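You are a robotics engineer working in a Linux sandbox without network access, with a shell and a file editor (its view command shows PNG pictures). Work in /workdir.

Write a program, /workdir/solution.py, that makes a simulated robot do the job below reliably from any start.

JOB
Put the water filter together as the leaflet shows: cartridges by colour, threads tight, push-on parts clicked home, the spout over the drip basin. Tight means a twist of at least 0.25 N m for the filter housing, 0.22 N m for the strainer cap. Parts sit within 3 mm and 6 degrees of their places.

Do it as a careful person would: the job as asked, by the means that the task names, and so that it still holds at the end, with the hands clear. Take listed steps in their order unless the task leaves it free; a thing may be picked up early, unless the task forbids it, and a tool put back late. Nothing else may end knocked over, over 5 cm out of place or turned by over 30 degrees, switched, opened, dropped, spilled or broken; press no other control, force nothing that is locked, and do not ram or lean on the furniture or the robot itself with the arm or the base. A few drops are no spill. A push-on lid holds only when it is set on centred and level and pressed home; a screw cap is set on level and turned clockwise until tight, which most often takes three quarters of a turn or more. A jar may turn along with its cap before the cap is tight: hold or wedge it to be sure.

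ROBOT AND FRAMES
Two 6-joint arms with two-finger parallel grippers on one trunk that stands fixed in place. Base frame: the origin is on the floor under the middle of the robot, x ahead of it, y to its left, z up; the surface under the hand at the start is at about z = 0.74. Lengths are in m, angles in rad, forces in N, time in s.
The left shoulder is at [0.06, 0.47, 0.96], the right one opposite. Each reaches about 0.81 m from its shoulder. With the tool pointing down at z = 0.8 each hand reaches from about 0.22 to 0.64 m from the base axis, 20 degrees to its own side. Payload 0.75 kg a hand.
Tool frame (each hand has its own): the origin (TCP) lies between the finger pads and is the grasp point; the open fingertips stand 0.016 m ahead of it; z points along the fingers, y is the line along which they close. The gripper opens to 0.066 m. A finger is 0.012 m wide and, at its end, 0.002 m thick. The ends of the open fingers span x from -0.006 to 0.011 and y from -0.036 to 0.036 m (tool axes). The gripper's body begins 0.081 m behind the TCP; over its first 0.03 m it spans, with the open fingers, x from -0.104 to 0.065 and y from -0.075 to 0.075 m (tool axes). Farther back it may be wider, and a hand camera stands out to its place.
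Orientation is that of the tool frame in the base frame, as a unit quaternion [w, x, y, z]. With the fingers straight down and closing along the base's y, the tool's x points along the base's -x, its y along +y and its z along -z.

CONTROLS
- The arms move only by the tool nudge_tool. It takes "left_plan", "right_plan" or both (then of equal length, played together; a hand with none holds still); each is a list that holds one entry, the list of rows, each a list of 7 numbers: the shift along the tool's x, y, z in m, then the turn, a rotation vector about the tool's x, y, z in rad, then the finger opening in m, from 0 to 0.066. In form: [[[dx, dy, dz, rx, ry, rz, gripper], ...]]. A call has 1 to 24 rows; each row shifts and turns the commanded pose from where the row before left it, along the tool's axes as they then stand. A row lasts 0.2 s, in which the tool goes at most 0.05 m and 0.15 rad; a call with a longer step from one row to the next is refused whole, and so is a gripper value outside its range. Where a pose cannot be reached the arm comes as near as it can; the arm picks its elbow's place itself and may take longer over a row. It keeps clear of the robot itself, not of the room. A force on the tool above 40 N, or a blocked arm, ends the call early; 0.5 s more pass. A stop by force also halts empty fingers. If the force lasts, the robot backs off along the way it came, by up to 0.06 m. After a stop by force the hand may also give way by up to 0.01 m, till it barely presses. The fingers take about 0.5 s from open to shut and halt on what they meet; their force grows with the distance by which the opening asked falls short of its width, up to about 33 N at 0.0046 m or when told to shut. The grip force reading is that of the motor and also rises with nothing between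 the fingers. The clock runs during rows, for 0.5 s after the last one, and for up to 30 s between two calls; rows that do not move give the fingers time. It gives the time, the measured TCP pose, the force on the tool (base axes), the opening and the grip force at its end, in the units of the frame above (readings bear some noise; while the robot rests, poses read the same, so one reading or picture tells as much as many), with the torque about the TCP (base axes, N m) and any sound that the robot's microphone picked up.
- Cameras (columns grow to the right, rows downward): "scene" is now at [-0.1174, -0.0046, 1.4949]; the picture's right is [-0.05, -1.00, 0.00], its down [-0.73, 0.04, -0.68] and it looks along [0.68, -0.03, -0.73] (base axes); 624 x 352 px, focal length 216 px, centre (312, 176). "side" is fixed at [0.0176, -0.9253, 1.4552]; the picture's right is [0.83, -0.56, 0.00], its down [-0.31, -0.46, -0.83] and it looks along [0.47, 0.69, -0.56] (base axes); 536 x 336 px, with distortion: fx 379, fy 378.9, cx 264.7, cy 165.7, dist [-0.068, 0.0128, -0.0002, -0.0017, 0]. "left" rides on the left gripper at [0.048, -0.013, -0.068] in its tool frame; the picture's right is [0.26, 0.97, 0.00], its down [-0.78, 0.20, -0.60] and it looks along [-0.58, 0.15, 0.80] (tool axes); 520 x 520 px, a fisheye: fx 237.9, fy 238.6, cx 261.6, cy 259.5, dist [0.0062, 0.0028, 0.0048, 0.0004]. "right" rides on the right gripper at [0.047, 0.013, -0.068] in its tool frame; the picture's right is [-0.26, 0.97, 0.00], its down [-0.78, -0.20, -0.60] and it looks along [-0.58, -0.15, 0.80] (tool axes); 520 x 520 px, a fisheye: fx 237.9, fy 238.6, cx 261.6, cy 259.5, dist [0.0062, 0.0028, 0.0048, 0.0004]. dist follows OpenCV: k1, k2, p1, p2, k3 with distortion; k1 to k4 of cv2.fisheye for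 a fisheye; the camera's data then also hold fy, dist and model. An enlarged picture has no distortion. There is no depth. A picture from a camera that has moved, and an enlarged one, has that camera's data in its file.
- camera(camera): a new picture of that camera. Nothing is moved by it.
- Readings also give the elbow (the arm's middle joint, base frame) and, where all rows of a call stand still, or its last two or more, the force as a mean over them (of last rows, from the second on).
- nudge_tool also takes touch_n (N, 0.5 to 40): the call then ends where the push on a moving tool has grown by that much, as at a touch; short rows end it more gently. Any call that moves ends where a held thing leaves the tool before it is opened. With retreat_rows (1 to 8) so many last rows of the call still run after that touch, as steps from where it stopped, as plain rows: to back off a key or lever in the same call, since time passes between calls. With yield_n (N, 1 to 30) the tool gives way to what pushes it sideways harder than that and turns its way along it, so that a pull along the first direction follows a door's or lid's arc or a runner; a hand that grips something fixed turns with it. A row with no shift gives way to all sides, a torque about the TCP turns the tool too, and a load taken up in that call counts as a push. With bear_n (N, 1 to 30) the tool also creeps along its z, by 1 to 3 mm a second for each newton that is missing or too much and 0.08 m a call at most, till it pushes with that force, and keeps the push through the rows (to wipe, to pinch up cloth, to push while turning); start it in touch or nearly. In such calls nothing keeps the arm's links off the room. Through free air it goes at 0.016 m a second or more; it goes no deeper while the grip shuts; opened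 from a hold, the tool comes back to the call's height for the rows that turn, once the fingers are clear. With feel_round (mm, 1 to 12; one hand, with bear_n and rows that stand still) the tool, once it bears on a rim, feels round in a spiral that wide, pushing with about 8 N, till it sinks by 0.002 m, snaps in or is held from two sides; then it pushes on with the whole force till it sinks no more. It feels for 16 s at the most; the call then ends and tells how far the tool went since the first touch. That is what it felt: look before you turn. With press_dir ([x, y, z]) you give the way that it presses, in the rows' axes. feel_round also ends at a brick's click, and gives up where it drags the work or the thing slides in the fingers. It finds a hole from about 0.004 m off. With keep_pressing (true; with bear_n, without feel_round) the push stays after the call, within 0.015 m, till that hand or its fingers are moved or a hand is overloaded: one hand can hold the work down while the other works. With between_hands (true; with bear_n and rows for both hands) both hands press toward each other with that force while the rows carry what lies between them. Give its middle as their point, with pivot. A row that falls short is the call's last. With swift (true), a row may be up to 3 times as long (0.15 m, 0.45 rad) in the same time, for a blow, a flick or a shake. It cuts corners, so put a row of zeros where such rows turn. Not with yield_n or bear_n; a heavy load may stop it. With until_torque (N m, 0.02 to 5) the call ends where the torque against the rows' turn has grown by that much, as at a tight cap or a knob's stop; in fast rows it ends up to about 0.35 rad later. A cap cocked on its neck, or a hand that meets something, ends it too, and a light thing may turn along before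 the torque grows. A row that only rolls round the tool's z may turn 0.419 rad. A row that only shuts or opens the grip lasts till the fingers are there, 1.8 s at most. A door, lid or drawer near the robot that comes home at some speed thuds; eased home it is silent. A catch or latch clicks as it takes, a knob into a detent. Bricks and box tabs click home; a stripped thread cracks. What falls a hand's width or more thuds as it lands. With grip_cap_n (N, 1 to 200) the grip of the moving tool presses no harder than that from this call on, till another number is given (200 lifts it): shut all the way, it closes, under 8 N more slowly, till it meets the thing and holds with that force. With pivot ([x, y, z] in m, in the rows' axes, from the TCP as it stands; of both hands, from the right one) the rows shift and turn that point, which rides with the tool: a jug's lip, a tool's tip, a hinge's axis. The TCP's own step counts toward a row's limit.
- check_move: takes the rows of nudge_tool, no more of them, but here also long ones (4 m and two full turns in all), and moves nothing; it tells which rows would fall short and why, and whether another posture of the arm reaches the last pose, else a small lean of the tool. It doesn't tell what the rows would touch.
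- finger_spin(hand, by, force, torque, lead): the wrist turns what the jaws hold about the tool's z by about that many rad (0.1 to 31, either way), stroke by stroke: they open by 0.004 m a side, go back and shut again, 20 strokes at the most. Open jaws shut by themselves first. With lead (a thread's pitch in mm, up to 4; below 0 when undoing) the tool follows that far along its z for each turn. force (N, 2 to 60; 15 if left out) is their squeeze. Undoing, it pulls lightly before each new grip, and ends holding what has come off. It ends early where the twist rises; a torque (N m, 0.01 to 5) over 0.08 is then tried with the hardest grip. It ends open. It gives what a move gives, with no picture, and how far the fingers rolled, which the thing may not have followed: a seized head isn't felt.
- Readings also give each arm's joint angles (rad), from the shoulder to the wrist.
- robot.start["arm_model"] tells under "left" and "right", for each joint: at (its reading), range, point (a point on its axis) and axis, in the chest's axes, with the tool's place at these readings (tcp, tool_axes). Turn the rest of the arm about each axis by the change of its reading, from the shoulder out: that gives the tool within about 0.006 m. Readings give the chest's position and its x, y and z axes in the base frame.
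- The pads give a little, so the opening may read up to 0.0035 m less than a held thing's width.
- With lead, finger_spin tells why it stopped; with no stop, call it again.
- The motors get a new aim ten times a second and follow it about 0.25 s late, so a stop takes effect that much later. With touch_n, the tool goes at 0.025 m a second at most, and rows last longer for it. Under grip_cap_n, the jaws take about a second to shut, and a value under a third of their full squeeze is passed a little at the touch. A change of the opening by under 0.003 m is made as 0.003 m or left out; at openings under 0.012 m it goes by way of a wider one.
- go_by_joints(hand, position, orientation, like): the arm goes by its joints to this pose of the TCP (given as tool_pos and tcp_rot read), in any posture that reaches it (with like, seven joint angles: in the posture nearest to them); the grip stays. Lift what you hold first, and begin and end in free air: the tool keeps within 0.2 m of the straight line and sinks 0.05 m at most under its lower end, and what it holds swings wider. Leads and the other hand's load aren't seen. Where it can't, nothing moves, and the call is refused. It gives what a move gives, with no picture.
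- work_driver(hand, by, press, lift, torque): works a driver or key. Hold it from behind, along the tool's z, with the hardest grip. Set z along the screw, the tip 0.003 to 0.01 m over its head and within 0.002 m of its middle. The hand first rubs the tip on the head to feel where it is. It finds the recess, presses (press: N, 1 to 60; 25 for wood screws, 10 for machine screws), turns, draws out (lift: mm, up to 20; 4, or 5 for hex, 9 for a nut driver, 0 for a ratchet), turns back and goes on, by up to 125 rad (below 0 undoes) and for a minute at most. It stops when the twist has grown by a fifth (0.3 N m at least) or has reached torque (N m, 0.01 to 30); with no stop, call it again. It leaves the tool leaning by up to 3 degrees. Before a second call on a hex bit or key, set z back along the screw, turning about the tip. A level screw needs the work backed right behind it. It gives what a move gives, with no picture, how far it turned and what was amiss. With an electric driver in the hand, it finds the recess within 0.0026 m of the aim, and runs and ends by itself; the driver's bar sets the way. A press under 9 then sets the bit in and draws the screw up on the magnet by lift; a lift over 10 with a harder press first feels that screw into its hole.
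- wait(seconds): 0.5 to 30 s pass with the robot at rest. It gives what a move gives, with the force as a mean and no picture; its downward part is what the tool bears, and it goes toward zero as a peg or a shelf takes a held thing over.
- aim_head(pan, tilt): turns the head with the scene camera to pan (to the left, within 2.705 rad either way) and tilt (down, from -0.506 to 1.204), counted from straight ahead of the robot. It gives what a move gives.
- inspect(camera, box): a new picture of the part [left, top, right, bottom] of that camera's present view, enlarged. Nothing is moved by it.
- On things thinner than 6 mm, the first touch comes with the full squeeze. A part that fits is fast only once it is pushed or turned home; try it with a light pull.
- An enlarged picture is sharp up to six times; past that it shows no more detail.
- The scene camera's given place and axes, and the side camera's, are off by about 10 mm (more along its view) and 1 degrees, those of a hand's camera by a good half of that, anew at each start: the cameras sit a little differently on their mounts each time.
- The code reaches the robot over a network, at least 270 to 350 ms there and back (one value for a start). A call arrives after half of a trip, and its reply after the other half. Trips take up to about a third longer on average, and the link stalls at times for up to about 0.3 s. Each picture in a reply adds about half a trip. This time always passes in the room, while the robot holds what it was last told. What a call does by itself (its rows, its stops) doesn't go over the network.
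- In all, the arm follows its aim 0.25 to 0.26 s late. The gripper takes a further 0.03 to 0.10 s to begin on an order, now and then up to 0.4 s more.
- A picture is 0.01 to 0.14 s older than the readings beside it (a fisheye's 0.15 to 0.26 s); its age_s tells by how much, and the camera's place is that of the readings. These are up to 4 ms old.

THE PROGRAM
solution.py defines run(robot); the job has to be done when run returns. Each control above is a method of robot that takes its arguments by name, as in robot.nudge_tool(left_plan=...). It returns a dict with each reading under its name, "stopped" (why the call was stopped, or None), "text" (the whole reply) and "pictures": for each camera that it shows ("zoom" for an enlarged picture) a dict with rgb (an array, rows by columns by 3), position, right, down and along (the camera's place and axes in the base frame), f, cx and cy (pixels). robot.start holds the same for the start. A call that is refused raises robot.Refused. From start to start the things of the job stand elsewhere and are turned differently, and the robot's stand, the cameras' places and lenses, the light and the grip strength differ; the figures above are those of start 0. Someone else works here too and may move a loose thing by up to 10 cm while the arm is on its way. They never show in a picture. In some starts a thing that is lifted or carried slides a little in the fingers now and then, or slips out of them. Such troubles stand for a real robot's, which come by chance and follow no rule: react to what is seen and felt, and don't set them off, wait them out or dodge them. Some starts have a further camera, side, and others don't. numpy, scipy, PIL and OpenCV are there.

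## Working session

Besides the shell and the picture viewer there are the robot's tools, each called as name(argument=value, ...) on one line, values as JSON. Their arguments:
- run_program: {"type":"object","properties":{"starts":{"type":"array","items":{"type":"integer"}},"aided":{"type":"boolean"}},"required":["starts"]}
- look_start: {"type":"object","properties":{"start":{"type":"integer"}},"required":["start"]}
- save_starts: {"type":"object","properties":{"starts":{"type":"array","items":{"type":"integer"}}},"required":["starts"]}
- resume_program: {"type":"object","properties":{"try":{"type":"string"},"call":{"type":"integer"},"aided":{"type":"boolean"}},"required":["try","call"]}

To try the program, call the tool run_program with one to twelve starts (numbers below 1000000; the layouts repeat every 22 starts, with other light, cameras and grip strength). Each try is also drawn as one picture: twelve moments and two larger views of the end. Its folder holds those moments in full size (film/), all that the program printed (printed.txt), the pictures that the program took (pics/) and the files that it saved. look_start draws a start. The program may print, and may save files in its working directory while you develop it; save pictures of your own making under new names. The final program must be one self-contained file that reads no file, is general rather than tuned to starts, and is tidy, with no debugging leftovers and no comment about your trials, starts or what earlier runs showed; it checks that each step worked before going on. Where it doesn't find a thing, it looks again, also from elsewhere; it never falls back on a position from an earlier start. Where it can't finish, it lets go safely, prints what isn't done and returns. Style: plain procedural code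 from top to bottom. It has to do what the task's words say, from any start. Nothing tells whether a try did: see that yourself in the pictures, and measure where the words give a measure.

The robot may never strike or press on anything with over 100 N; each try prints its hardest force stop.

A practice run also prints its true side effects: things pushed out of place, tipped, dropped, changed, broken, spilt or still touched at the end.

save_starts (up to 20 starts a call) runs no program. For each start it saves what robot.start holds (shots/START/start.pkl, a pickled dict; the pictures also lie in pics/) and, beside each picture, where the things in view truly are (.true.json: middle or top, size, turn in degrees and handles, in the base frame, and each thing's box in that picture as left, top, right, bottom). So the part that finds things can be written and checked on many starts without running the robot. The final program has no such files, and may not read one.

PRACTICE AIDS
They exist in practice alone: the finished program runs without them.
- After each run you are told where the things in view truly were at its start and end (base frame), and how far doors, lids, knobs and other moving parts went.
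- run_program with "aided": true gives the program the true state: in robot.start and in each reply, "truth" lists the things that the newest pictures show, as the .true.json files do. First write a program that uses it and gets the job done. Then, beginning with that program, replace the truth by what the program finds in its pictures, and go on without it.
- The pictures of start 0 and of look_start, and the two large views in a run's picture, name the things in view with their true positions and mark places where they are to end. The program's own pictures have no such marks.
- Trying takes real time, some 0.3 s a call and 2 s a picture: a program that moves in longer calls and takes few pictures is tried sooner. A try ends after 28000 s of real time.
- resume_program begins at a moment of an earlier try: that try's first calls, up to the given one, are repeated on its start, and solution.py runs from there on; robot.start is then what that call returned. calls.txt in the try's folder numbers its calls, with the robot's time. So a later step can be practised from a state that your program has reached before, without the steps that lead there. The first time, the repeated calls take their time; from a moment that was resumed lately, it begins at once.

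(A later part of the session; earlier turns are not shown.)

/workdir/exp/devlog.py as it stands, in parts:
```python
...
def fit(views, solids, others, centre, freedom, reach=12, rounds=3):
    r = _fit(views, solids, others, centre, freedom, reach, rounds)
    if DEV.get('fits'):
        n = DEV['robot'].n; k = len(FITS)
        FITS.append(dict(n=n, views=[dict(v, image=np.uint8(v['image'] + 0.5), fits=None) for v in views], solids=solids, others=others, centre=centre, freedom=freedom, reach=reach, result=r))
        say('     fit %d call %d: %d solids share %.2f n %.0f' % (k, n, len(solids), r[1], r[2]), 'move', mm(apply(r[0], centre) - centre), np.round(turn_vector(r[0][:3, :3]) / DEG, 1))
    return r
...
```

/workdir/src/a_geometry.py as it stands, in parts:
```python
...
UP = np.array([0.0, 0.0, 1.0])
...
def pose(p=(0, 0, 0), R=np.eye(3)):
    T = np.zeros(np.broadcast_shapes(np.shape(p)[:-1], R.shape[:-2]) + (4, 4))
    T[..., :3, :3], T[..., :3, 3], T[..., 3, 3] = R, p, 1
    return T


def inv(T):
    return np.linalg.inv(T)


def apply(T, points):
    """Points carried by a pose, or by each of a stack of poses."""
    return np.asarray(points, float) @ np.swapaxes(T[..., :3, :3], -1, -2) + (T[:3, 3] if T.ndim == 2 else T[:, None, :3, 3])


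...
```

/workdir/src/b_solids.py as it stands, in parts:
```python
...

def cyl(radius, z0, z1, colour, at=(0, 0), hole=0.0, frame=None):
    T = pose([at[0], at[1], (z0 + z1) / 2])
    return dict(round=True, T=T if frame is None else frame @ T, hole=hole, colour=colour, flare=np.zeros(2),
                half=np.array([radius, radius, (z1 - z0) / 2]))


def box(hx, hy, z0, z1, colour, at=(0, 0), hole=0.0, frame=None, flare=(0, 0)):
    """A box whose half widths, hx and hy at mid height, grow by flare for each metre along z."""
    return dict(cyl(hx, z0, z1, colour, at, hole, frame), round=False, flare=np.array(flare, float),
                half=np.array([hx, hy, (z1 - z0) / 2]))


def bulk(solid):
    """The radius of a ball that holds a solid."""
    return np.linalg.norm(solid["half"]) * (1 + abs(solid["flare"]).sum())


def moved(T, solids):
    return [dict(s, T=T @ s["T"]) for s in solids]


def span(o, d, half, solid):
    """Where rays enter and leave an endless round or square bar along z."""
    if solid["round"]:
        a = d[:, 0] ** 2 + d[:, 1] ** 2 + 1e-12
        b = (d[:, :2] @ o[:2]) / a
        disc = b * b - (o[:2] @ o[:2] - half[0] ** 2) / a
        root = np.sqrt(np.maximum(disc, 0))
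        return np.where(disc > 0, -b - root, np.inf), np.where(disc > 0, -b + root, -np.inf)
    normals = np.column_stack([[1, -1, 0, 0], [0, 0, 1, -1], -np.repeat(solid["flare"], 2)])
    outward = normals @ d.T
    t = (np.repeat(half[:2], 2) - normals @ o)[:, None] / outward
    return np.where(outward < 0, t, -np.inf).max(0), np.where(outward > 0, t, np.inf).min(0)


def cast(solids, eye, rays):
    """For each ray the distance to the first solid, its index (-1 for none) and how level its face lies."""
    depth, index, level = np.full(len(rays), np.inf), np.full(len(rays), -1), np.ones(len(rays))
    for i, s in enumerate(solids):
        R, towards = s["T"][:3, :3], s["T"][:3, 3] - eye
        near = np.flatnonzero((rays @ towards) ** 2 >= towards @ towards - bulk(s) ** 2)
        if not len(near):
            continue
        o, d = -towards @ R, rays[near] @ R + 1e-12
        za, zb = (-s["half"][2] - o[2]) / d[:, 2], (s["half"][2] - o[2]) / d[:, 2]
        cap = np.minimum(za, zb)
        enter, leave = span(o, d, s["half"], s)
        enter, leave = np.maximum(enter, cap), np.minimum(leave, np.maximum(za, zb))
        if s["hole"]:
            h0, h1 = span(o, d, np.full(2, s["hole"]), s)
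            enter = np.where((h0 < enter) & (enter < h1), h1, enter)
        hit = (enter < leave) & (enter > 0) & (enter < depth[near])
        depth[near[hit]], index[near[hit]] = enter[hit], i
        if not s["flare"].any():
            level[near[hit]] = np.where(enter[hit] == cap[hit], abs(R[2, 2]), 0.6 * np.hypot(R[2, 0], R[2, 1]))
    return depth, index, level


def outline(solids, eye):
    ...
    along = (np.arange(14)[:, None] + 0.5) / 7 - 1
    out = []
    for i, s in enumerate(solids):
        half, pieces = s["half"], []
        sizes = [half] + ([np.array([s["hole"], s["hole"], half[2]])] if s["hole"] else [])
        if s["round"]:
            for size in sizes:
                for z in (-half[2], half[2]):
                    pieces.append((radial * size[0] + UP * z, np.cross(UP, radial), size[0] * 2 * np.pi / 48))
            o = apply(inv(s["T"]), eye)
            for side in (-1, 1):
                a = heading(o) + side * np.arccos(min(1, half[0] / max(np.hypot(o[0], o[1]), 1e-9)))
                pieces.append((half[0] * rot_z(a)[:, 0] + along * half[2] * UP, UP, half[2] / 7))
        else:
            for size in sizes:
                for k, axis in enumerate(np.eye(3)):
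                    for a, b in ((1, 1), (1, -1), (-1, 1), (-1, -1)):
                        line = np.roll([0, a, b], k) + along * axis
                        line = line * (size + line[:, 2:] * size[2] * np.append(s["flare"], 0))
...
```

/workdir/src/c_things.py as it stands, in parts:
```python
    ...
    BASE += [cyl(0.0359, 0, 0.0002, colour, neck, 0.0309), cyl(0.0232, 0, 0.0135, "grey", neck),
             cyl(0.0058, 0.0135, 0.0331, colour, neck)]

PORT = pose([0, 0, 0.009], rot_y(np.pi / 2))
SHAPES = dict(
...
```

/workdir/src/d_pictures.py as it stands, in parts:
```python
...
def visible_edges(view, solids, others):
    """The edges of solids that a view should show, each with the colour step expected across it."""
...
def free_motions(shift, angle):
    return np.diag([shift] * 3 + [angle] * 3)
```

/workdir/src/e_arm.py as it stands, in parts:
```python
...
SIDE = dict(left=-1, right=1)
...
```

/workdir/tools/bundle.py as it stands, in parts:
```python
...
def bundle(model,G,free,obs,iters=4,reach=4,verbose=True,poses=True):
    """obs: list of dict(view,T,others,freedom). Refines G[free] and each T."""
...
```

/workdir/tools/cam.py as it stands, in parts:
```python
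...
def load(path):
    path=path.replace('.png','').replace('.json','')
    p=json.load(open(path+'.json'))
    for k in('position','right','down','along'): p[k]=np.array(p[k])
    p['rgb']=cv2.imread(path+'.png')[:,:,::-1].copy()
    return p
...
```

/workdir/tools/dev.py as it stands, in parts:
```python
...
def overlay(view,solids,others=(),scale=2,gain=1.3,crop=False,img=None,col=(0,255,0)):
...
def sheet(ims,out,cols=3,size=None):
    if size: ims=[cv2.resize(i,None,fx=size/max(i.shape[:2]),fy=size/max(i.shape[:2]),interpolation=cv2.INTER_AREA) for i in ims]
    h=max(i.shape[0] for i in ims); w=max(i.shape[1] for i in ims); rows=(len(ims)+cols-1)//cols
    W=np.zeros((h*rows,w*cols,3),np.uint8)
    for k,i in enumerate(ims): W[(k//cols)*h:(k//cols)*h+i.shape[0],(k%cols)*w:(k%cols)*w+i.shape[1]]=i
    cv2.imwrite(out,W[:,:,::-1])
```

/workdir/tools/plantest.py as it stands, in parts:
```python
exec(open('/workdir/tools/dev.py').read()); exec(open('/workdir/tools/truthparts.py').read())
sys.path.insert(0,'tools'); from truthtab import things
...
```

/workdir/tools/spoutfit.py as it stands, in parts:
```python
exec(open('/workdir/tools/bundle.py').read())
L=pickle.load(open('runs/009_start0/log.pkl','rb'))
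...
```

View /workdir/view/a.png

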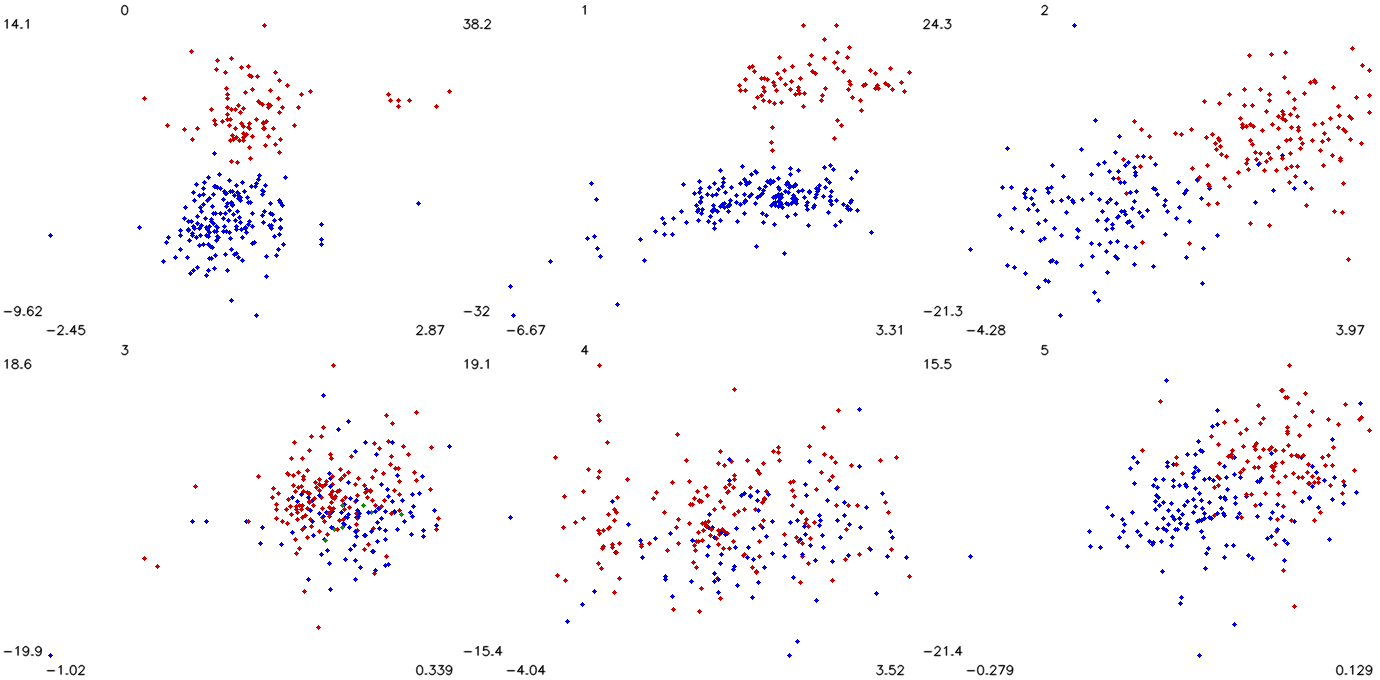

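```bash
cd /workdir && cat > tools/showfit.py <<'E'
exec(open('/workdir/tools/dev.py').read())
# showfit.py size cols run:k[:viewindex][c] ...   (c = crop)
ims=[]; cache={}
for a in sys.argv[3:]:
    crop=a.endswith('c'); a=a.rstrip('c').split(':'); 
    if a[0] not in cache: cache={a[0]:pickle.load(open(f'/workdir/runs/{a[0].replace("_","_start")}/fits.pkl','rb'))}
    F=cache[a[0]][int(a[1])]; v=F['views'][int(a[2]) if len(a)>2 else -1]; v=dict(v,image=np.float32(v['image']))
    S=int(sys.argv[1]); sol=moved(F['result'][0],F['solids']); sc=S/520
    if crop:
        e=visible_edges(v,sol,F['others'])['pixels']
        if len(e): sc=min(4,S/(np.ptp(e,axis=0).max()+30))
    im=overlay(v,sol,F['others'],scale=sc,crop=crop)[::-1,::-1].copy()
    cv2.putText(im,'%s:%s %.2f'%(a[0],a[1],F['result'][1]),(3,14),0,0.45,(255,255,0),1,cv2.LINE_AA); ims.append(im)
sheet(ims,'/workdir/view/a.png',int(sys.argv[2]))
E
for s in 1 3 8; do echo == $s; grep -E "  fit |^[a-z]+ (left|right) width" runs/012_start$s/log.txt | sed -e 's/solids share//' -e 's/  */ /g' | cut -c1-100; done
```

```text
== 1
sediment left width 0.035 lean 23 via None
 fit 0 call 47: 3 0.53 n 147 move [ 3.4 -2. -5.6] [-0.2 -0.6 0. ]
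 fit 1 call 48: 3 0.41 n 270 move [-0.1 -0.3 0.3] [-0.9 -0.6 -0.2]
 fit 2 call 55: 3 0.44 n 540 move [-1.6 1.1 2.2] [ 0.9 -0.2 0. ]
 fit 3 call 58: 3 0.49 n 506 move [ 0. 0.1 -0.3] [-0.1 -0. -0. ]
 fit 4 call 58: 15 0.81 n 1584 move [-0. -0.4 1.2] [-0.1 -0.4 0.1]
 fit 5 call 64: 3 0.45 n 527 move [0.1 0. 0.2] [-0.2 -0.4 -0. ]
 fit 6 call 64: 15 0.80 n 1428 move [-0.1 -0.3 1.4] [-0. -0.4 0. ]
 fit 7 call 82: 3 0.42 n 175 move [-0.3 0.2 1.6] [0.5 0.2 0.6]
 fit 8 call 83: 3 0.27 n 316 move [ 0.7 -0.1 -0.7] [0.3 0.5 0.1]
gauze left width 0.016 lean 23 via None
 fit 9 call 85: 2 0.42 n 55 move [-1.3 -0.2 -0.2] [-0.1 -0.2 -0. ]
 fit 10 call 86: 2 0.29 n 175 move [ 2.7 0.1 -3.5] [-0.5 -0.8 -0. ]
cap right width 0.035 lean 23 via None
 fit 11 call 90: 1 0.70 n 60 move [-3.5 -3.9 -4.8] [-0.1 0. 0.1]
 fit 12 call 91: 1 0.48 n 114 move [ 0.1 0. -0.2] [-0.2 -0. 0. ]
 fit 13 call 98: 1 0.36 n 227 move [0.7 1.8 0.6] [-2.1 1. -0. ]
 fit 14 call 101: 1 0.45 n 250 move [ 0.4 0.1 -0.7] [0.7 0.4 0. ]
 fit 15 call 101: 15 0.70 n 970 move [-1.3 -0.2 0.6] [-0. -0.5 0. ]
 fit 16 call 107: 1 0.39 n 247 move [-0.1 -0. 0.1] [-0.1 -0.1 -0. ]
 fit 17 call 107: 15 0.70 n 695 move [-1.1 -0.7 0.3] [ 0.1 -0.6 0. ]
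 fit 18 call 123: 1 0.68 n 68 move [-0.3 -0.1 -1.6] [-0. 0.1 0. ]
 fit 19 call 124: 1 0.46 n 134 move [-1. -0.8 1.2] [-0.2 0.3 0. ]
knob right width 0.032 lean 8 via None
 fit 20 call 126: 1 0.68 n 52 move [-0.3 -1.7 -4.4] [0.1 0.1 0.1]
 fit 21 call 127: 1 0.36 n 109 move [ 1.2 -0.4 -2.2] [-0.5 -0. 0. ]
 fit 22 call 134: 1 0.46 n 237 move [ 1.6 -0.5 -0.8] [ 0.1 -1.7 0. ]
 fit 23 call 137: 1 0.44 n 230 move [-0.1 -0.3 -0.6] [ 0.4 -0. -0. ]
 fit 24 call 137: 15 0.72 n 653 move [-0.2 -0.3 0.6] [0. 0.2 0. ]
 fit 25 call 143: 1 0.47 n 236 move [0.1 0.1 0.1] [ 0.5 -0.3 0. ]
 fit 26 call 143: 15 0.71 n 635 move [-0.6 -0.6 0.9] [0. 0.1 0.1]
 fit 27 call 159: 1 0.62 n 57 move [-1.2 -0.9 -1.6] [ 0. -0. 0.]
 fit 28 call 160: 1 0.33 n 117 move [1. 1. 0.4] [-0.1 -0. -0. ]
== 3
basin right width 0.058 lean 8 via None
 fit 0 call 47: 3 0.81 n 191 move [ 2.4 4.8 -3.4] [-0. 0.2 0.2]
 fit 1 call 48: 3 0.79 n 232 move [ 0. 0. -0.1] [ 0.2 -0.2 0. ]
 fit 2 call 55: 3 0.58 n 528 move [0.4 1. 0.1] [0.2 0. 0. ]
 fit 3 call 58: 3 0.55 n 546 move [-0. 0. -0.3] [0.1 0. 0.1]
 fit 4 call 58: 15 0.41 n 305 move [ 1.1 -0.3 1.1] [-0.3 0.2 -0.1]
 fit 5 call 64: 3 0.56 n 541 move [-0.1 -0. 0.1] [-0.1 0.1 -0.1]
 fit 6 call 64: 15 0.44 n 313 move [ 0.1 -0.8 1.3] [ 0.1 -0.2 -0. ]
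 fit 7 call 78: 3 0.75 n 177 move [-2.1 0.5 1.1] [-0. -0.1 -1.2]
 fit 8 call 79: 3 0.63 n 245 move [ 0.9 -0.2 -0.9] [ 0.2 -0.3 0.3]
grid right width 0.012 lean 8 via None
 fit 9 call 81: 2 0.77 n 131 move [ 0.6 4.4 -1.2] [-0.1 0.1 0.8]
 fit 10 call 82: 2 0.56 n 224 move [ 0.2 0.2 -1. ] [ 0.4 -0.2 -0.2]
 fit 11 call 88: 2 0.45 n 273 move [ 0.9 0.3 -1.8] [ 0.1 -2.1 0.1]
 fit 12 call 91: 2 0.51 n 238 move [-1.7 -0.1 1.7] [ 1. 1. -0.]
 fit 13 call 91: 15 0.47 n 245 move [-0.2 0.1 1.4] [0. 0.1 0. ]
 fit 14 call 97: 2 0.52 n 221 move [0.1 0. 0.1] [0.1 0. 0. ]
 fit 15 call 97: 15 0.50 n 225 move [-0.3 0.1 1.2] [-0. -0.1 -0. ]
 fit 16 call 112: 2 0.45 n 91 move [ 0.3 -0. 1.9] [ 0.1 -0.1 -0.2]
 fit 17 call 113: 2 0.36 n 177 move [ 0.7 0.1 -1.1] [ 0. -0.2 0.9]
elbow left width 0.035 lean 23 via [0.33 0.03 0.7511]
 fit 18 call 117: 4 0.60 n 95 move [-8.3 9.1 -2.6] [0.1 0.1 1.4]
 fit 19 call 118: 4 0.40 n 343 move [ 0.6 -0.3 -0.7] [-0.5 -0.7 0.2]
 fit 20 call 127: 4 0.49 n 537 move [ 0.1 0.1 -0.1] [-4.1 -1.8 -0.7]
 fit 21 call 130: 4 0.58 n 172 move [-0.1 0.2 -0.4] [-3.5 0.8 -0.4]
 fit 22 call 135: 4 0.64 n 88 move [ 0.5 3.2 -0.2] [-0.3 0.1 0.6]
 fit 23 call 136: 4 0.34 n 342 move [ 0.3 -1.2 -1. ] [-0. 0.2 2.2]
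elbow right width 0.03 lean 44 via [0.3 0.09 0.758]
 fit 24 call 141: 4 0.85 n 58 move [ 3.6 -3.5 -0.7] [-0. -0. 2.8]
 fit 25 call 142: 4 0.59 n 219 move [ 0.1 0.2 -2.3] [-0.4 -0.1 0.4]
 fit 26 call 151: 4 0.00 n 0 move [0. 0. 0.] [0. 0. 0.]
== 8
spout right width 0.01 lean 39 via [ 0.6619 -0.3232 0.756 ]
 fit 0 call 47: 8 0.36 n 193 move [ 3.9 -0.2 0.8] [ 0.2 -1.1 -4.3]
 fit 1 call 53: 8 0.34 n 392 move [ 3.1 1.5 -3.2] [ 0.3 -1.4 0.1]
 fit 2 call 56: 8 0.41 n 198 move [ 1.5 -2.3 -2.1] [1. 1. 0.1]
 fit 3 call 61: 8 0.20 n 148 move [-2.9 1. -2.2] [ 0.4 -6.5 -0.1]
spout right width 0.01 lean 53 via None
 fit 4 call 64: 8 0.19 n 180 move [-0.5 -1.1 -1.6] [-1. 1.1 -0.6]
knob right width 0.032 lean 15 via None
 fit 5 call 67: 1 0.53 n 50 move [ 4.9 -0.5 -4.6] [-0.3 0. 0. ]
 fit 6 call 68: 1 0.40 n 112 move [ 0.6 1.5 -2.5] [-0.5 -0.4 0.1]
 fit 7 call 76: 1 0.37 n 232 move [ 1.6 2.5 -1.6] [ 2.4 -0.8 0. ]
 fit 8 call 79: 1 0.42 n 227 move [ 0.2 0.3 -1. ] [0.4 0.3 0. ]
 fit 9 call 79: 15 0.68 n 728 move [-0.5 -0.7 0.5] [0.1 0. 0. ]
 fit 10 call 82: 1 0.40 n 227 move [ 0. -0.1 -0.3] [ 0.4 0. -0. ]
 fit 11 call 82: 15 0.67 n 613 move [-0.5 -0.7 0.6] [0.1 0. 0.1]
 fit 12 call 98: 1 0.59 n 50 move [-0.9 -1.4 -0.7] [-0. -0. -0.1]
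 fit 13 call 99: 1 0.37 n 117 move [-0.3 0. 2.1] [-0. -0.1 -0.2]
```

```bash
cd /workdir && python3 tools/showfit.py 390 4 012_1:1c 012_1:5:1c 012_1:5:0 012_1:10c 012_1:12c 012_1:16:1c 012_1:21c 012_1:25:1c 012_1:25:0 012_3:19c 012_3:14:1c 012_3:17c
```

```text
(no output)
```

View /workdir/view/a.png

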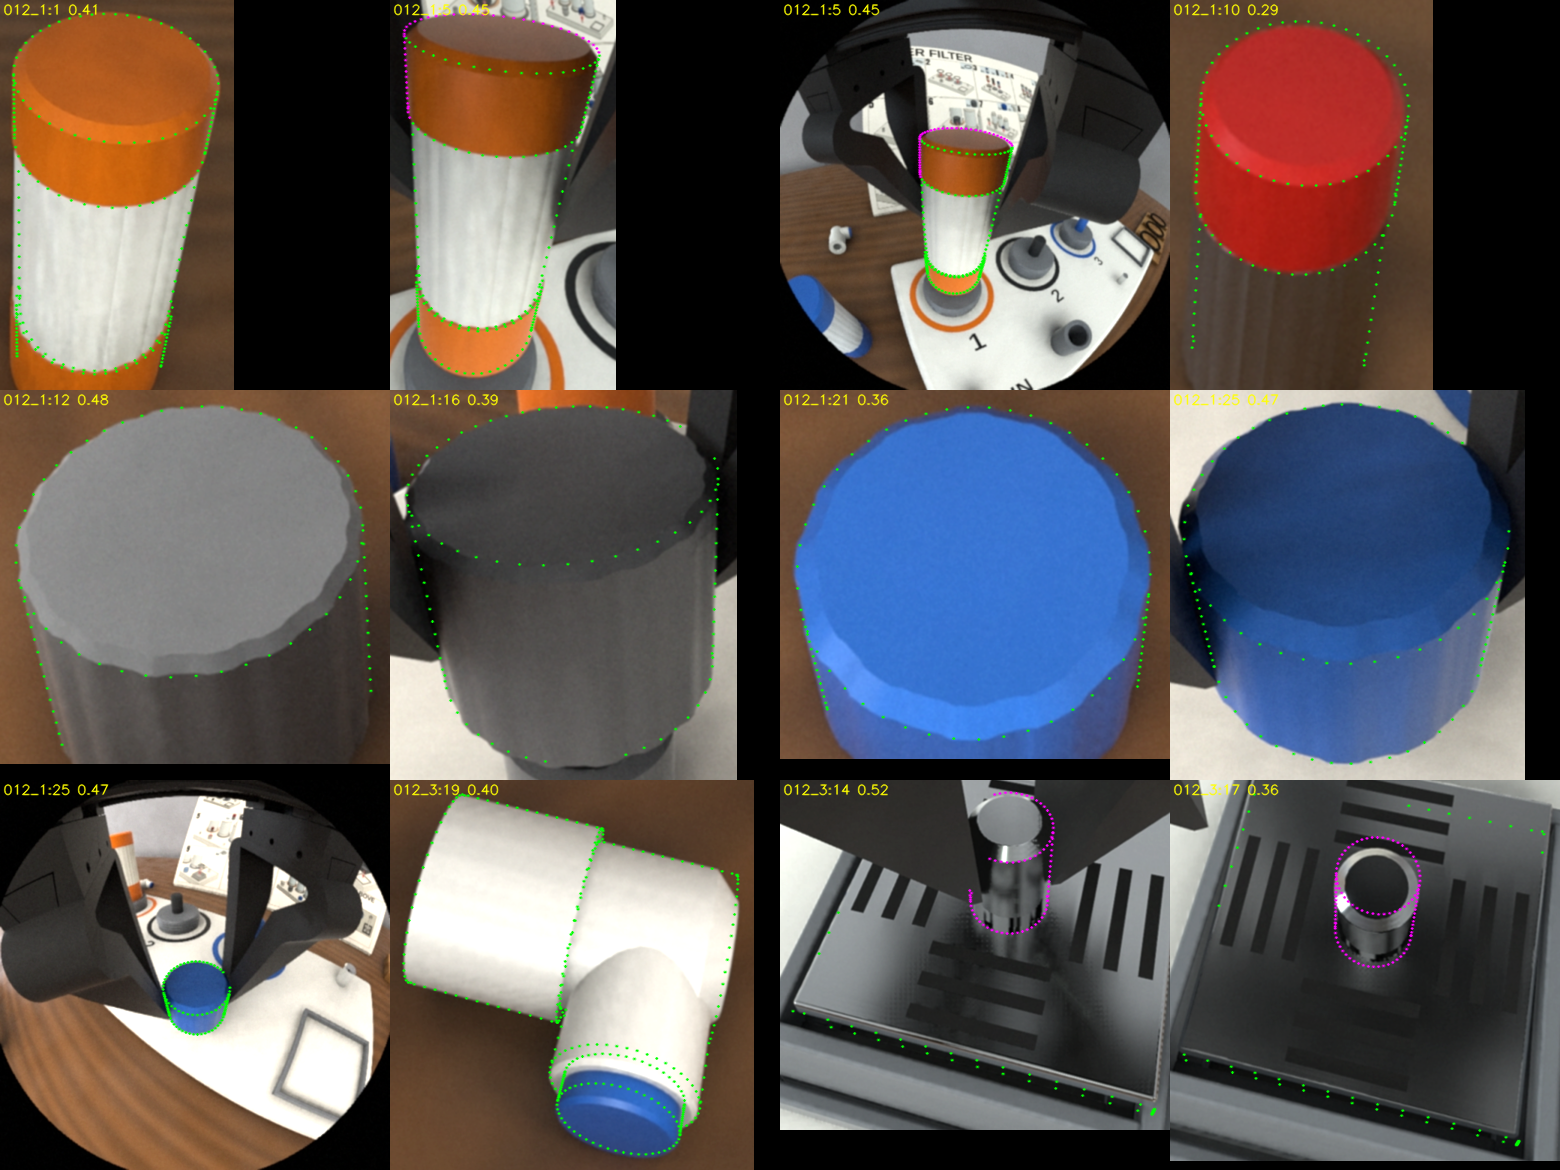

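```bash
cd /workdir && python3 - <<'E'
exec(open('/workdir/tools/dev.py').read())
C=pickle.load(open('runs/012_start3/calls.pkl','rb'))
for c in C[137:151]:
    r=c['reply']
    if 'right_tool_pos' in r: print(c['n'],c['name'],len(c['kw'].get('right_plan',[[]])[0]),r['right_tool_pos'],r['right_joint angles'],r['right_finger_gap'],c['aim']['right'],r['stopped'])
E
grep -E "  fit |^[a-z]+ (left|right) width" runs/012_start2/log.txt | sed -e 's/solids share//' -e 's/  */ /g' | cut -c1-100 | tail -9; grep -E "  fit " runs/012_start0/log.txt | sed -e 's/solids share//' -e 's/  */ /g' | cut -c1-100 | head -8
python3 tools/showfit.py 390 4 012_2:9 012_2:10:0 012_2:13:0 012_2:13:1 012_8:0 012_8:1:0 012_8:2 012_8:4 012_0:1 012_0:2:1 012_0:5:0 012_0:7
```

```text
138 go_by_joints 0 [0.2692, -0.6191, 1.0964] [-0.62, -0.325, 0.0, 1.785, 0.0, 1.691, -0.009] 0.0298 [-0.6202 -0.3261  1.7748  0.      1.6929 -0.0094] None
139 nudge_tool 24 [0.4575, -0.1724, 0.9107] [0.859, 0.599, 0.0, 1.295, -0.572, 1.386, -0.834] 0.0657 [-0.6202 -0.3261  1.7748  0.      1.6929 -0.0094] None
140 nudge_tool 11 [0.319, 0.0101, 0.8218] [1.319, 0.888, 0.0, 1.133, -0.752, 1.29, -1.096] 0.0657 [-0.6202 -0.3261  1.7748  0.      1.6929 -0.0094] None
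143 nudge_tool 9 [0.3385, -0.0001, 0.8068] [1.281, 0.887, 0.0, 1.199, -0.796, 1.203, -1.1] 0.0479 [ 1.441   0.9509  1.0888 -0.8113  1.26   -1.1685] None
144 nudge_tool 12 [0.3584, -0.0033, 0.7843] [1.244, 0.929, 0.0, 1.201, -0.831, 1.131, -1.086] 0.0479 [ 1.4333  0.9814  1.1633 -0.8926  1.1306 -1.196 ] None
145 nudge_tool 3 [0.3377, 0.0127, 0.7736] [1.29, 0.958, 0.0, 1.18, -0.834, 1.122, -1.108] 0.0479 [ 1.3944  1.0313  1.1251 -0.9152  1.0741 -1.1937] None
146 nudge_tool 2 [0.3378, 0.0132, 0.7737] [1.29, 0.96, 0.0, 1.178, -0.834, 1.122, -1.114] 0.0479 [ 1.4993  1.0856  1.1251 -0.9374  1.0258 -1.228 ] None
147 nudge_tool 2 [0.3379, 0.0133, 0.7738] [1.29, 0.96, 0.0, 1.176, -0.834, 1.122, -1.114] 0.0479 [ 1.5603  1.122   1.1251 -0.96    0.9947 -1.255 ] None
148 nudge_tool 2 [0.3387, 0.0145, 0.774] [1.29, 0.96, 0.0, 1.176, -0.84, 1.117, -1.114] 0.0 [ 1.621   1.1585  1.1251 -0.9813  0.9654 -1.281 ] None
149 nudge_tool 11 [0.4321, -0.14, 0.8847] [0.976, 0.564, 0.0, 1.491, -0.731, 1.169, -0.923] 0.0 [ 1.621   1.1585  1.1251 -0.9813  0.9654 -1.281 ] None
 fit 8 call 85: 3 0.40 n 293 move [-1.9 1.8 0.8] [0.6 0.5 0.1]
housing left width 0.038 lean 30 via None
 fit 9 call 87: 4 0.53 n 235 move [-3.5 1.9 -6.8] [-0. -0.4 -0.1]
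 fit 10 call 96: 4 0.45 n 442 move [2.4 0.2 0.7] [0. 0.1 1.7]
 fit 11 call 100: 4 0.36 n 417 move [ 0. -0.3 -0.1] [ 0.5 -0. 0. ]
 fit 12 call 100: 15 0.88 n 537 move [-0.7 -0.4 -1.3] [-0.2 -0.1 -0. ]
 fit 13 call 106: 4 0.35 n 399 move [-0. 0.1 0.3] [-0.2 0.4 -0. ]
 fit 14 call 106: 15 0.85 n 561 move [-1. -0.2 -1.3] [-0.1 -0.1 -0. ]
 fit 15 call 121: 4 0.37 n 214 move [3.5 2.3 0.7] [ 1.3 1. -0.5]
 fit 0 call 47: 1 0.78 n 163 move [-2.7 -4. -5.1] [0.3 0.3 0.1]
 fit 1 call 48: 1 0.71 n 190 move [ 0.1 0.1 -0. ] [0. 0.1 0. ]
 fit 2 call 57: 1 0.16 n 317 move [ 0.5 -0.3 0.3] [ 0.8 0.3 -0. ]
 fit 3 call 61: 1 0.15 n 310 move [-0.1 0.8 0.5] [-1. 0.7 0.1]
 fit 4 call 61: 15 0.63 n 1238 move [-0.3 -0.7 2.5] [0. 0.2 0.1]
 fit 5 call 67: 1 0.15 n 304 move [0.6 0.1 1. ] [-1. 1.4 -0. ]
 fit 6 call 67: 15 0.62 n 1200 move [-0.4 -0.6 2.5] [-0.1 0.1 0. ]
 fit 7 call 83: 1 0.33 n 150 move [-1.4 -1.2 0.6] [ 0.1 -0.1 0. ]
```

View /workdir/view/a.png

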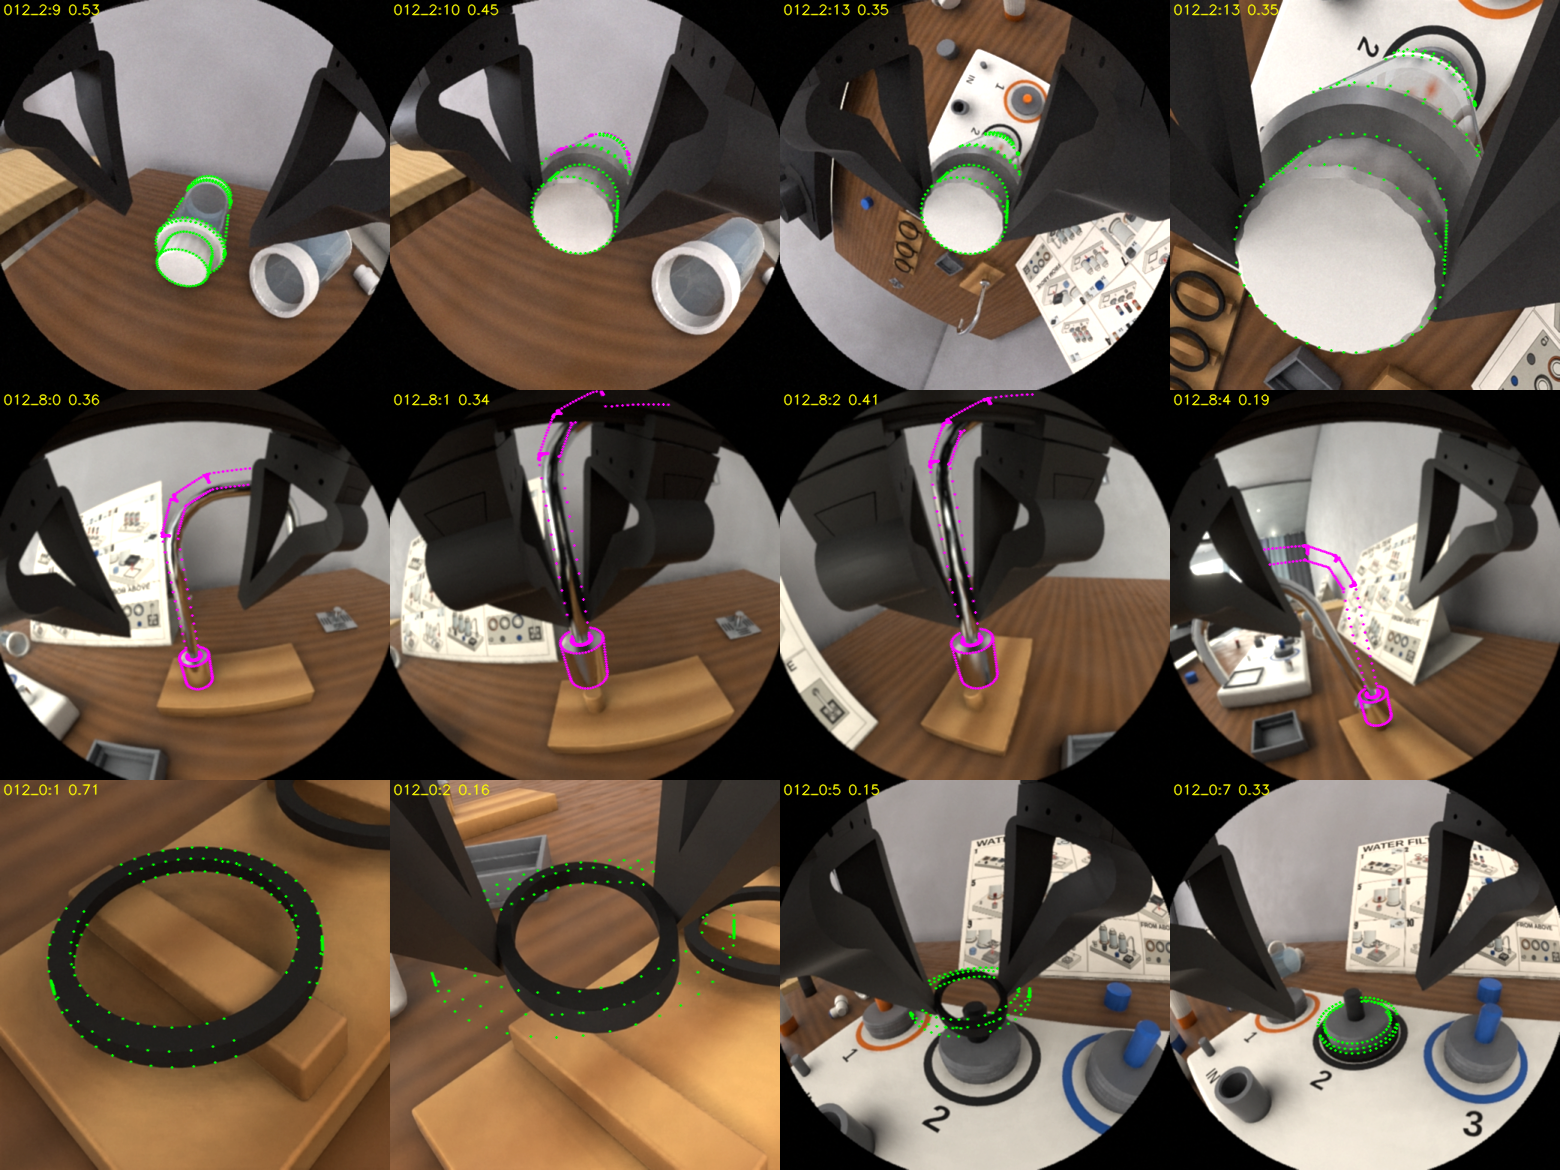

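```bash
cd /workdir && python3 - <<'E'
exec(open('/workdir/tools/dev.py').read())
C=pickle.load(open('runs/012_start3/calls.pkl','rb'))
for c in C[138:149]:
    r=c['reply']; print(c['n'],[l[:330] for l in r['text'].split('\n') if not l.startswith(('left_', 'right_', 'clock', 'chest', 'head'))])
S=pickle.load(open('shots/0/start.pkl','rb'))
for h in SIDE: print([j['range'] for j in S['arm_model'][h]['joints']] if 'joints' in S['arm_model'][h] else S['arm_model'][h])
import collections
for s in (0,1,2,3,8):
    for c in pickle.load(open(f'runs/012_start{s}/calls.pkl','rb')):
        if 'out of reach' in c['reply']['text'] and not (s==3 and c['n']>138): print(s,c['n'],[l[:300] for l in c['reply']['text'].split('\n') if 'out of reach' in l],c['reply']['left_joint angles'],c['reply']['right_joint angles'])
E
```

```text
139 ["right joints allow a turn about the tool's z of: [3.84, -2.094]"]
140 ["right hand out of reach, approached as far as the arm can: row 8 (row 8: the arm would meet the robot's body; short by 0.027 m and 0.087 rad)", "right joints allow a turn about the tool's z of: [4.014, -1.92]"]
141 ['taken']
142 ['5.63 times; it has an f, cx and cy of its own']
143 ["right hand out of reach, approached as far as the arm can: row 6 (row 6: the arm would meet the robot's body; short by 0.005 m and 0.017 rad)", "right joints allow a turn about the tool's z of: [4.014, 0.0]"]
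144 ["right joints allow a turn about the tool's z of: [4.014, -1.92]"]
145 ["right hand out of reach, approached as far as the arm can: row 1 (row 1: the arm would meet the robot's body; short by 0.007 m and 0.017 rad)", "right joints allow a turn about the tool's z of: [4.014, 0.0]"]
146 ["right hand out of reach, approached as far as the arm can: row 1 (row 1: the arm would meet the robot's body; short by 0.04 m and 0.122 rad)", "right joints allow a turn about the tool's z of: [4.014, 0.0]"]
147 ["right hand out of reach, approached as far as the arm can: row 1 (row 1: the arm would meet the robot's body; short by 0.04 m and 0.122 rad)", "right joints allow a turn about the tool's z of: [4.014, 0.0]"]
148 ["right joints allow a turn about the tool's z of: [4.014, 0.0]"]
149 ["right joints allow a turn about the tool's z of: [3.84, -2.094]"]
{'at': [0.87389, 0.1227, 0.0, 1.4186, 0.00035, 1.62193, 0.87092], 'range': [[-3.05433, 3.05433], [-1.81514, 1.22173], [0.0, 0.0], [0.03491, 3.10669], [-3.05433, 3.05433], [-1.8326, 2.19911], [-3.05433, 3.05433]], 'point': [[0.06, 0.47, -0.048], [0.06, 0.47, 0.0], [0.06, 0.47, 0.0], [0.1215, 0.3965, 0.2905], [0.2498, 0.2432, 0.2964], [0.314, 0.1666, 0.2993], [0.3125, 0.1683, 0.1946]], 'axis': [[0.0, 0.0, -1.0], [0.7668, 0.6418, 0.0], [0.0, 0.0, 0.0], [0.7668, 0.6418, 0.0], [-0.6416, 0.7665, -0.0295], [0.7668, 0.6418, -0.0004], [0.0141, -0.0163, 0.9998]], 'slides': [False, False, False, False, False, False, False], 'tcp': [0.3112, 0.1698, 0.0996], 'tool_axes': [[-0.9999, 0.0021, 0.0134], [0.0023, 0.9999, 0.0163], [-0.0133, 0.0163, -0.9998]]}
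{'at': [1.0561, 0.28554, 0.0, 1.18211, 0.0007, 1.69663, 1.04982], 'range': [[-3.05433, 3.05433], [-1.81514, 1.22173], [0.0, 0.0], [0.03491, 3.10669], [-3.05433, 3.05433], [-1.8326, 2.19911], [-3.05433, 3.05433]], 'point': [[0.06, -0.47, -0.0481], [0.06, -0.47, 0.0], [0.06, -0.47, 0.0], [0.1297, -0.3467, 0.2711], [0.2276, -0.1735, 0.2917], [0.2766, -0.0869, 0.3019], [0.2754, -0.089, 0.1972]], 'axis': [[0.0, 0.0, 1.0], [-0.8705, 0.4922, 0.0], [0.0, 0.0, 0.0], [-0.8705, 0.4922, 0.0], [0.4896, 0.8659, 0.1029], [-0.8705, 0.4921, 0.0006], [-0.0118, -0.0196, -0.9997]], 'slides': [False, False, False, False, False, False, False], 'tcp': [0.2743, -0.0909, 0.1022], 'tool_axes': [[-0.9999, -0.0056, 0.0111], [-0.0058, 0.9998, -0.0195], [-0.011, -0.0196, -0.9997]]}
1 79 ["left hand out of reach, approached as far as the arm can: row 1 (row 1: the arm can't take that pose from this posture; short by 0.0 m and 0.052 rad)"] [0.691, 0.895, 0.0, 0.939, -0.007, 0.848, -0.019] [-0.621, -0.321, 0.0, 1.784, 0.003, 1.693, -0.012]
2 79 ['left hand out of reach, approached as far as the arm can: row 3 (row 3: joint 2 at its end (1 is at the shoulder); short by 0.0 m and 0.0 rad)'] [0.817, 1.196, 0.0, 0.464, 0.08, 0.668, -0.089] [-0.618, -0.321, 0.0, 1.784, -0.002, 1.693, -0.005]
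```

```bash
cd /workdir && python3 - <<'E'
p='src/b_solids.py'; s=open(p).read()
s=s.replace('''def cyl(radius, z0, z1, colour, at=(0, 0), hole=0.0, frame=None):
    T = pose([at[0], at[1], (z0 + z1) / 2])
    return dict(round=True, T=T if frame is None else frame @ T, hole=hole, colour=colour, flare=np.zeros(2),
                half=np.array([radius, radius, (z1 - z0) / 2]))
''','''def cyl(radius, z0, z1, colour, at=(0, 0), hole=0.0, frame=None, top=None):
    """A cylinder or, with another radius at its top, a cone."""
    T, top = pose([at[0], at[1], (z0 + z1) / 2]), radius if top is None else top
    return dict(round=True, T=T if frame is None else frame @ T, hole=hole, colour=colour, shaded=False,
                flare=np.full(2, (top - radius) / (z1 - z0)), half=np.array([radius + top, radius + top, z1 - z0]) / 2)


def capped(radius, z0, z1, bevel, colour, at=(0, 0), hole=0.0, frame=None):
    """A cylinder with a bevel round its top."""
    return [cyl(radius, z0, z1 - bevel, colour, at, hole, frame), cyl(radius, z1 - bevel, z1, colour, at, 0, frame, radius - bevel)]
''')
s=s.replace('''round=False, flare=np.array(flare, float),
''','''round=False, flare=np.array(flare, float), shaded=not any(flare),
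''')
s=s.replace('''def span(o, d, half, solid):
    """Where rays enter and leave an endless round or square bar along z."""
    if solid["round"]:
        a = d[:, 0] ** 2 + d[:, 1] ** 2 + 1e-12
        b = (d[:, :2] @ o[:2]) / a
        disc = b * b - (o[:2] @ o[:2] - half[0] ** 2) / a
        root = np.sqrt(np.maximum(disc, 0))
        return np.where(disc > 0, -b - root, np.inf), np.where(disc > 0, -b + root, -np.inf)
''','''def span(o, d, half, solid):
    """Where rays enter and leave an endless round or square bar along z, which may taper."""
    if solid["round"]:
        radius, growth = half[0] + solid["flare"][0] * o[2], solid["flare"][0] * d[:, 2]
        a = d[:, 0] ** 2 + d[:, 1] ** 2 - growth ** 2 + 1e-12
        b = (d[:, :2] @ o[:2] - radius * growth) / a
        disc = b * b - (o[:2] @ o[:2] - radius ** 2) / a
        root = np.sign(a) * np.sqrt(np.maximum(disc, 0))
        enter, leave = np.where((a < 0) & (growth < 0), -np.inf, -b - root), np.where((a < 0) & (growth > 0), np.inf, -b + root)
        return np.where(disc > 0, enter, np.inf), np.where(disc > 0, leave, -np.inf)
''')
s=s.replace('''        if not s["flare"].any():
            level[near[hit]] = np.where(enter[hit] == cap[hit], abs(R[2, 2]), 0.6 * np.hypot(R[2, 0], R[2, 1]))
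''','''        level[near[hit]] = np.where(enter[hit] == cap[hit], abs(R[2, 2]), 0.6 * np.hypot(R[2, 0], R[2, 1])) if s["shaded"] else 1
''')
s=s.replace('''                    pieces.append((radial * size[0] + UP * z, np.cross(UP, radial), size[0] * 2 * np.pi / 48))
            o = apply(inv(s["T"]), eye)
            for side in (-1, 1):''','''                    pieces.append((radial * (size[0] + s["flare"][0] * z) + UP * z, np.cross(UP, radial), size[0] * 2 * np.pi / 48))
            o = apply(inv(s["T"]), eye)
            for side in () if s["flare"].any() else (-1, 1):''')
s=s.replace("(1 + abs(solid[\"flare\"]).sum())","(1 + abs(solid[\"flare\"]).sum() * (not solid[\"round\"]))")
open(p,'w').write(s)
p='src/c_things.py'; s=open(p).read()
s=s.replace('''             cyl(0.0058, 0.0135, 0.0331, colour, neck)]
''','''             cyl(0.0058, 0.0135, 0.0331, colour, neck)]
BASE = [dict(solid, shaded=True) for solid in BASE]
''')
open(p,'w').write(s)
E
cat > tools/refine.py <<'E'
exec(open('/workdir/tools/bundle.py').read())
def obs_of(specs,ref):
    out=[]
    for a in specs:
        run,k,vi=a.split(':'); F=pickle.load(open(f'/workdir/runs/{run.replace("_","_start")}/fits.pkl','rb'))[int(k)]
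        v=F['views'][int(vi)]; v=dict(v,image=np.float32(v['image']))
        if v['f'][0]>620:
            k=600/v['f'][0]; im=cv2.resize(v['image'],None,fx=k,fy=k,interpolation=cv2.INTER_AREA); k=im.shape[0]/v['image'].shape[0]
            u=np.zeros(im.shape[:2],np.uint8); u[2:-2,2:-2]=1
            v=dict(v,image=cv2.GaussianBlur(im,(0,0),0.5),f=v['f']*k,c=(v['c']+0.5)*k-0.5,usable=u)
        T=F['result'][0]@F['solids'][0]['T']@pose([0,0,-ref])
        others=[dict(s,shaded=False) for s in F['others']]; others[0]=box(0.4,0.85,0.6,0.72,'table',(0.6,0))
        out.append(dict(view=v,T=T,others=others,freedom=free_motions(0.003,0.04)))
    return out
def go(model,G,free,specs,ref,ims):
    obs=obs_of(specs,ref)
    for o in obs: o['T']=fit([o['view']],moved(o['T'],model(G)),o['others'],o['T'][:3,3],o['freedom'],12)[0]@o['T']
    bundle(model,G,free,obs,iters=6,reach=6,verbose=False); print(model.__name__,{k:round(float(x),4) for k,x in G.items()},[round(o['share'],2) for o in obs])
    for o in obs[:2]: ims.append(overlay(o['view'],moved(o['T'],model(G)),o['others'],scale=2,crop=True)[::-1,::-1])
E
cat > tools/refine1.py <<'E'
exec(open('/workdir/tools/refine.py').read())
ims=[]
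def knob(g): return [cyl(g['r'],-0.011,0.011-g['b'],'blue'),cyl(g['r'],0.011-g['b'],0.011,'blue',top=g['r']-g['b'])]
go(knob,dict(r=0.0157,b=0.003),['r','b'],['012_1:21:0','012_1:25:1','012_1:22:1','012_1:28:0','012_8:6:0','012_8:7:1','012_8:10:1','012_8:13:0'],0,ims)
def cap(g): return capped(g['r'],-0.014,0.014,g['b'],'grey')
go(cap,dict(r=0.0172,b=0.0015),['r','b'],['012_1:12:0','012_1:16:1','012_1:13:1','012_1:19:0'],0,ims)
def cart(g): return [cyl(g['r'],-0.044,g['z0'],'orange'),cyl(g['rm'],g['z0'],g['z1'],'white')]+capped(g['r'],g['z1'],0.044,g['b'],'orange')
go(cart,dict(r=0.018,rm=0.0173,z0=-0.023,z1=0.029,b=0.002),['r','rm','z0','z1','b'],['012_1:1:0','012_1:5:1','012_1:2:1','012_1:8:0','012_1:3:1'],-0.0335,ims)
def gauze(g): return capped(0.008,g['z'],0.0165,g['b'],'red')+[cyl(g['r'],-0.0165,g['z'],'gauze')]
go(gauze,dict(z=0.006,b=0.001,r=0.0075),['z','b','r'],['012_1:10:0'],0.01125,ims)
def housing(g): return [cyl(g['rc'],-0.065,g['c'],'white',hole=0.0241),cyl(g['rb'],g['c'],g['d0'],'clear',hole=0.0241),cyl(g['rd'],g['d0'],g['d1'],'white')]+capped(g['rk'],g['d1'],0.065,g['b'],'white')
go(housing,dict(rc=0.029,c=-0.0504,rb=0.0275,d0=0.0396,d1=0.0443,rd=0.0285,rk=0.019,b=0.0015),['c','rb','d0','d1','rd','rk','b'],['012_2:10:1','012_2:13:1','012_2:9:0','012_2:15:0'],-0.0577,ims)
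def grid(g): return [box(0.025,0.025,-0.0105,g['t'],'chrome')]+capped(g['r'],g['t'],0.0105,g['b'],'chrome')
go(grid,dict(t=-0.008,r=0.006,b=0.0012),['t','r','b'],['012_3:10:0','012_3:11:1','012_3:14:1'],-0.00925,ims)
sheet(ims,'view/a.png',4,390)
E
python3 tools/refine1.py
```

```text
knob {'r': 0.0155, 'b': 0.002} [np.float64(0.74), np.float64(0.36), np.float64(0.6), np.float64(0.49), np.float64(0.7), np.float64(0.48), np.float64(0.31), np.float64(0.72)]
cap {'r': 0.017, 'b': 0.002} [np.float64(0.66), np.float64(0.55), np.float64(0.44), np.float64(0.77)]
cart {'r': 0.0178, 'rm': 0.0175, 'z0': -0.0217, 'z1': 0.0286, 'b': 0.0017} [np.float64(0.71), np.float64(0.67), np.float64(0.71), np.float64(0.49), np.float64(0.7)]
gauze {'z': 0.006, 'b': -0.0, 'r': 0.008} [np.float64(0.64)]
housing {'rc': 0.029, 'c': -0.0525, 'rb': 0.028, 'd0': 0.0406, 'd1': 0.0428, 'rd': 0.0285, 'rk': 0.0188, 'b': 0.0002} [np.float64(0.56), np.float64(0.59), np.float64(0.8), np.float64(0.78)]
grid {'t': -0.0079, 'r': 0.006, 'b': 0.0016} [np.float64(0.64), np.float64(0.58), np.float64(0.62)]
```

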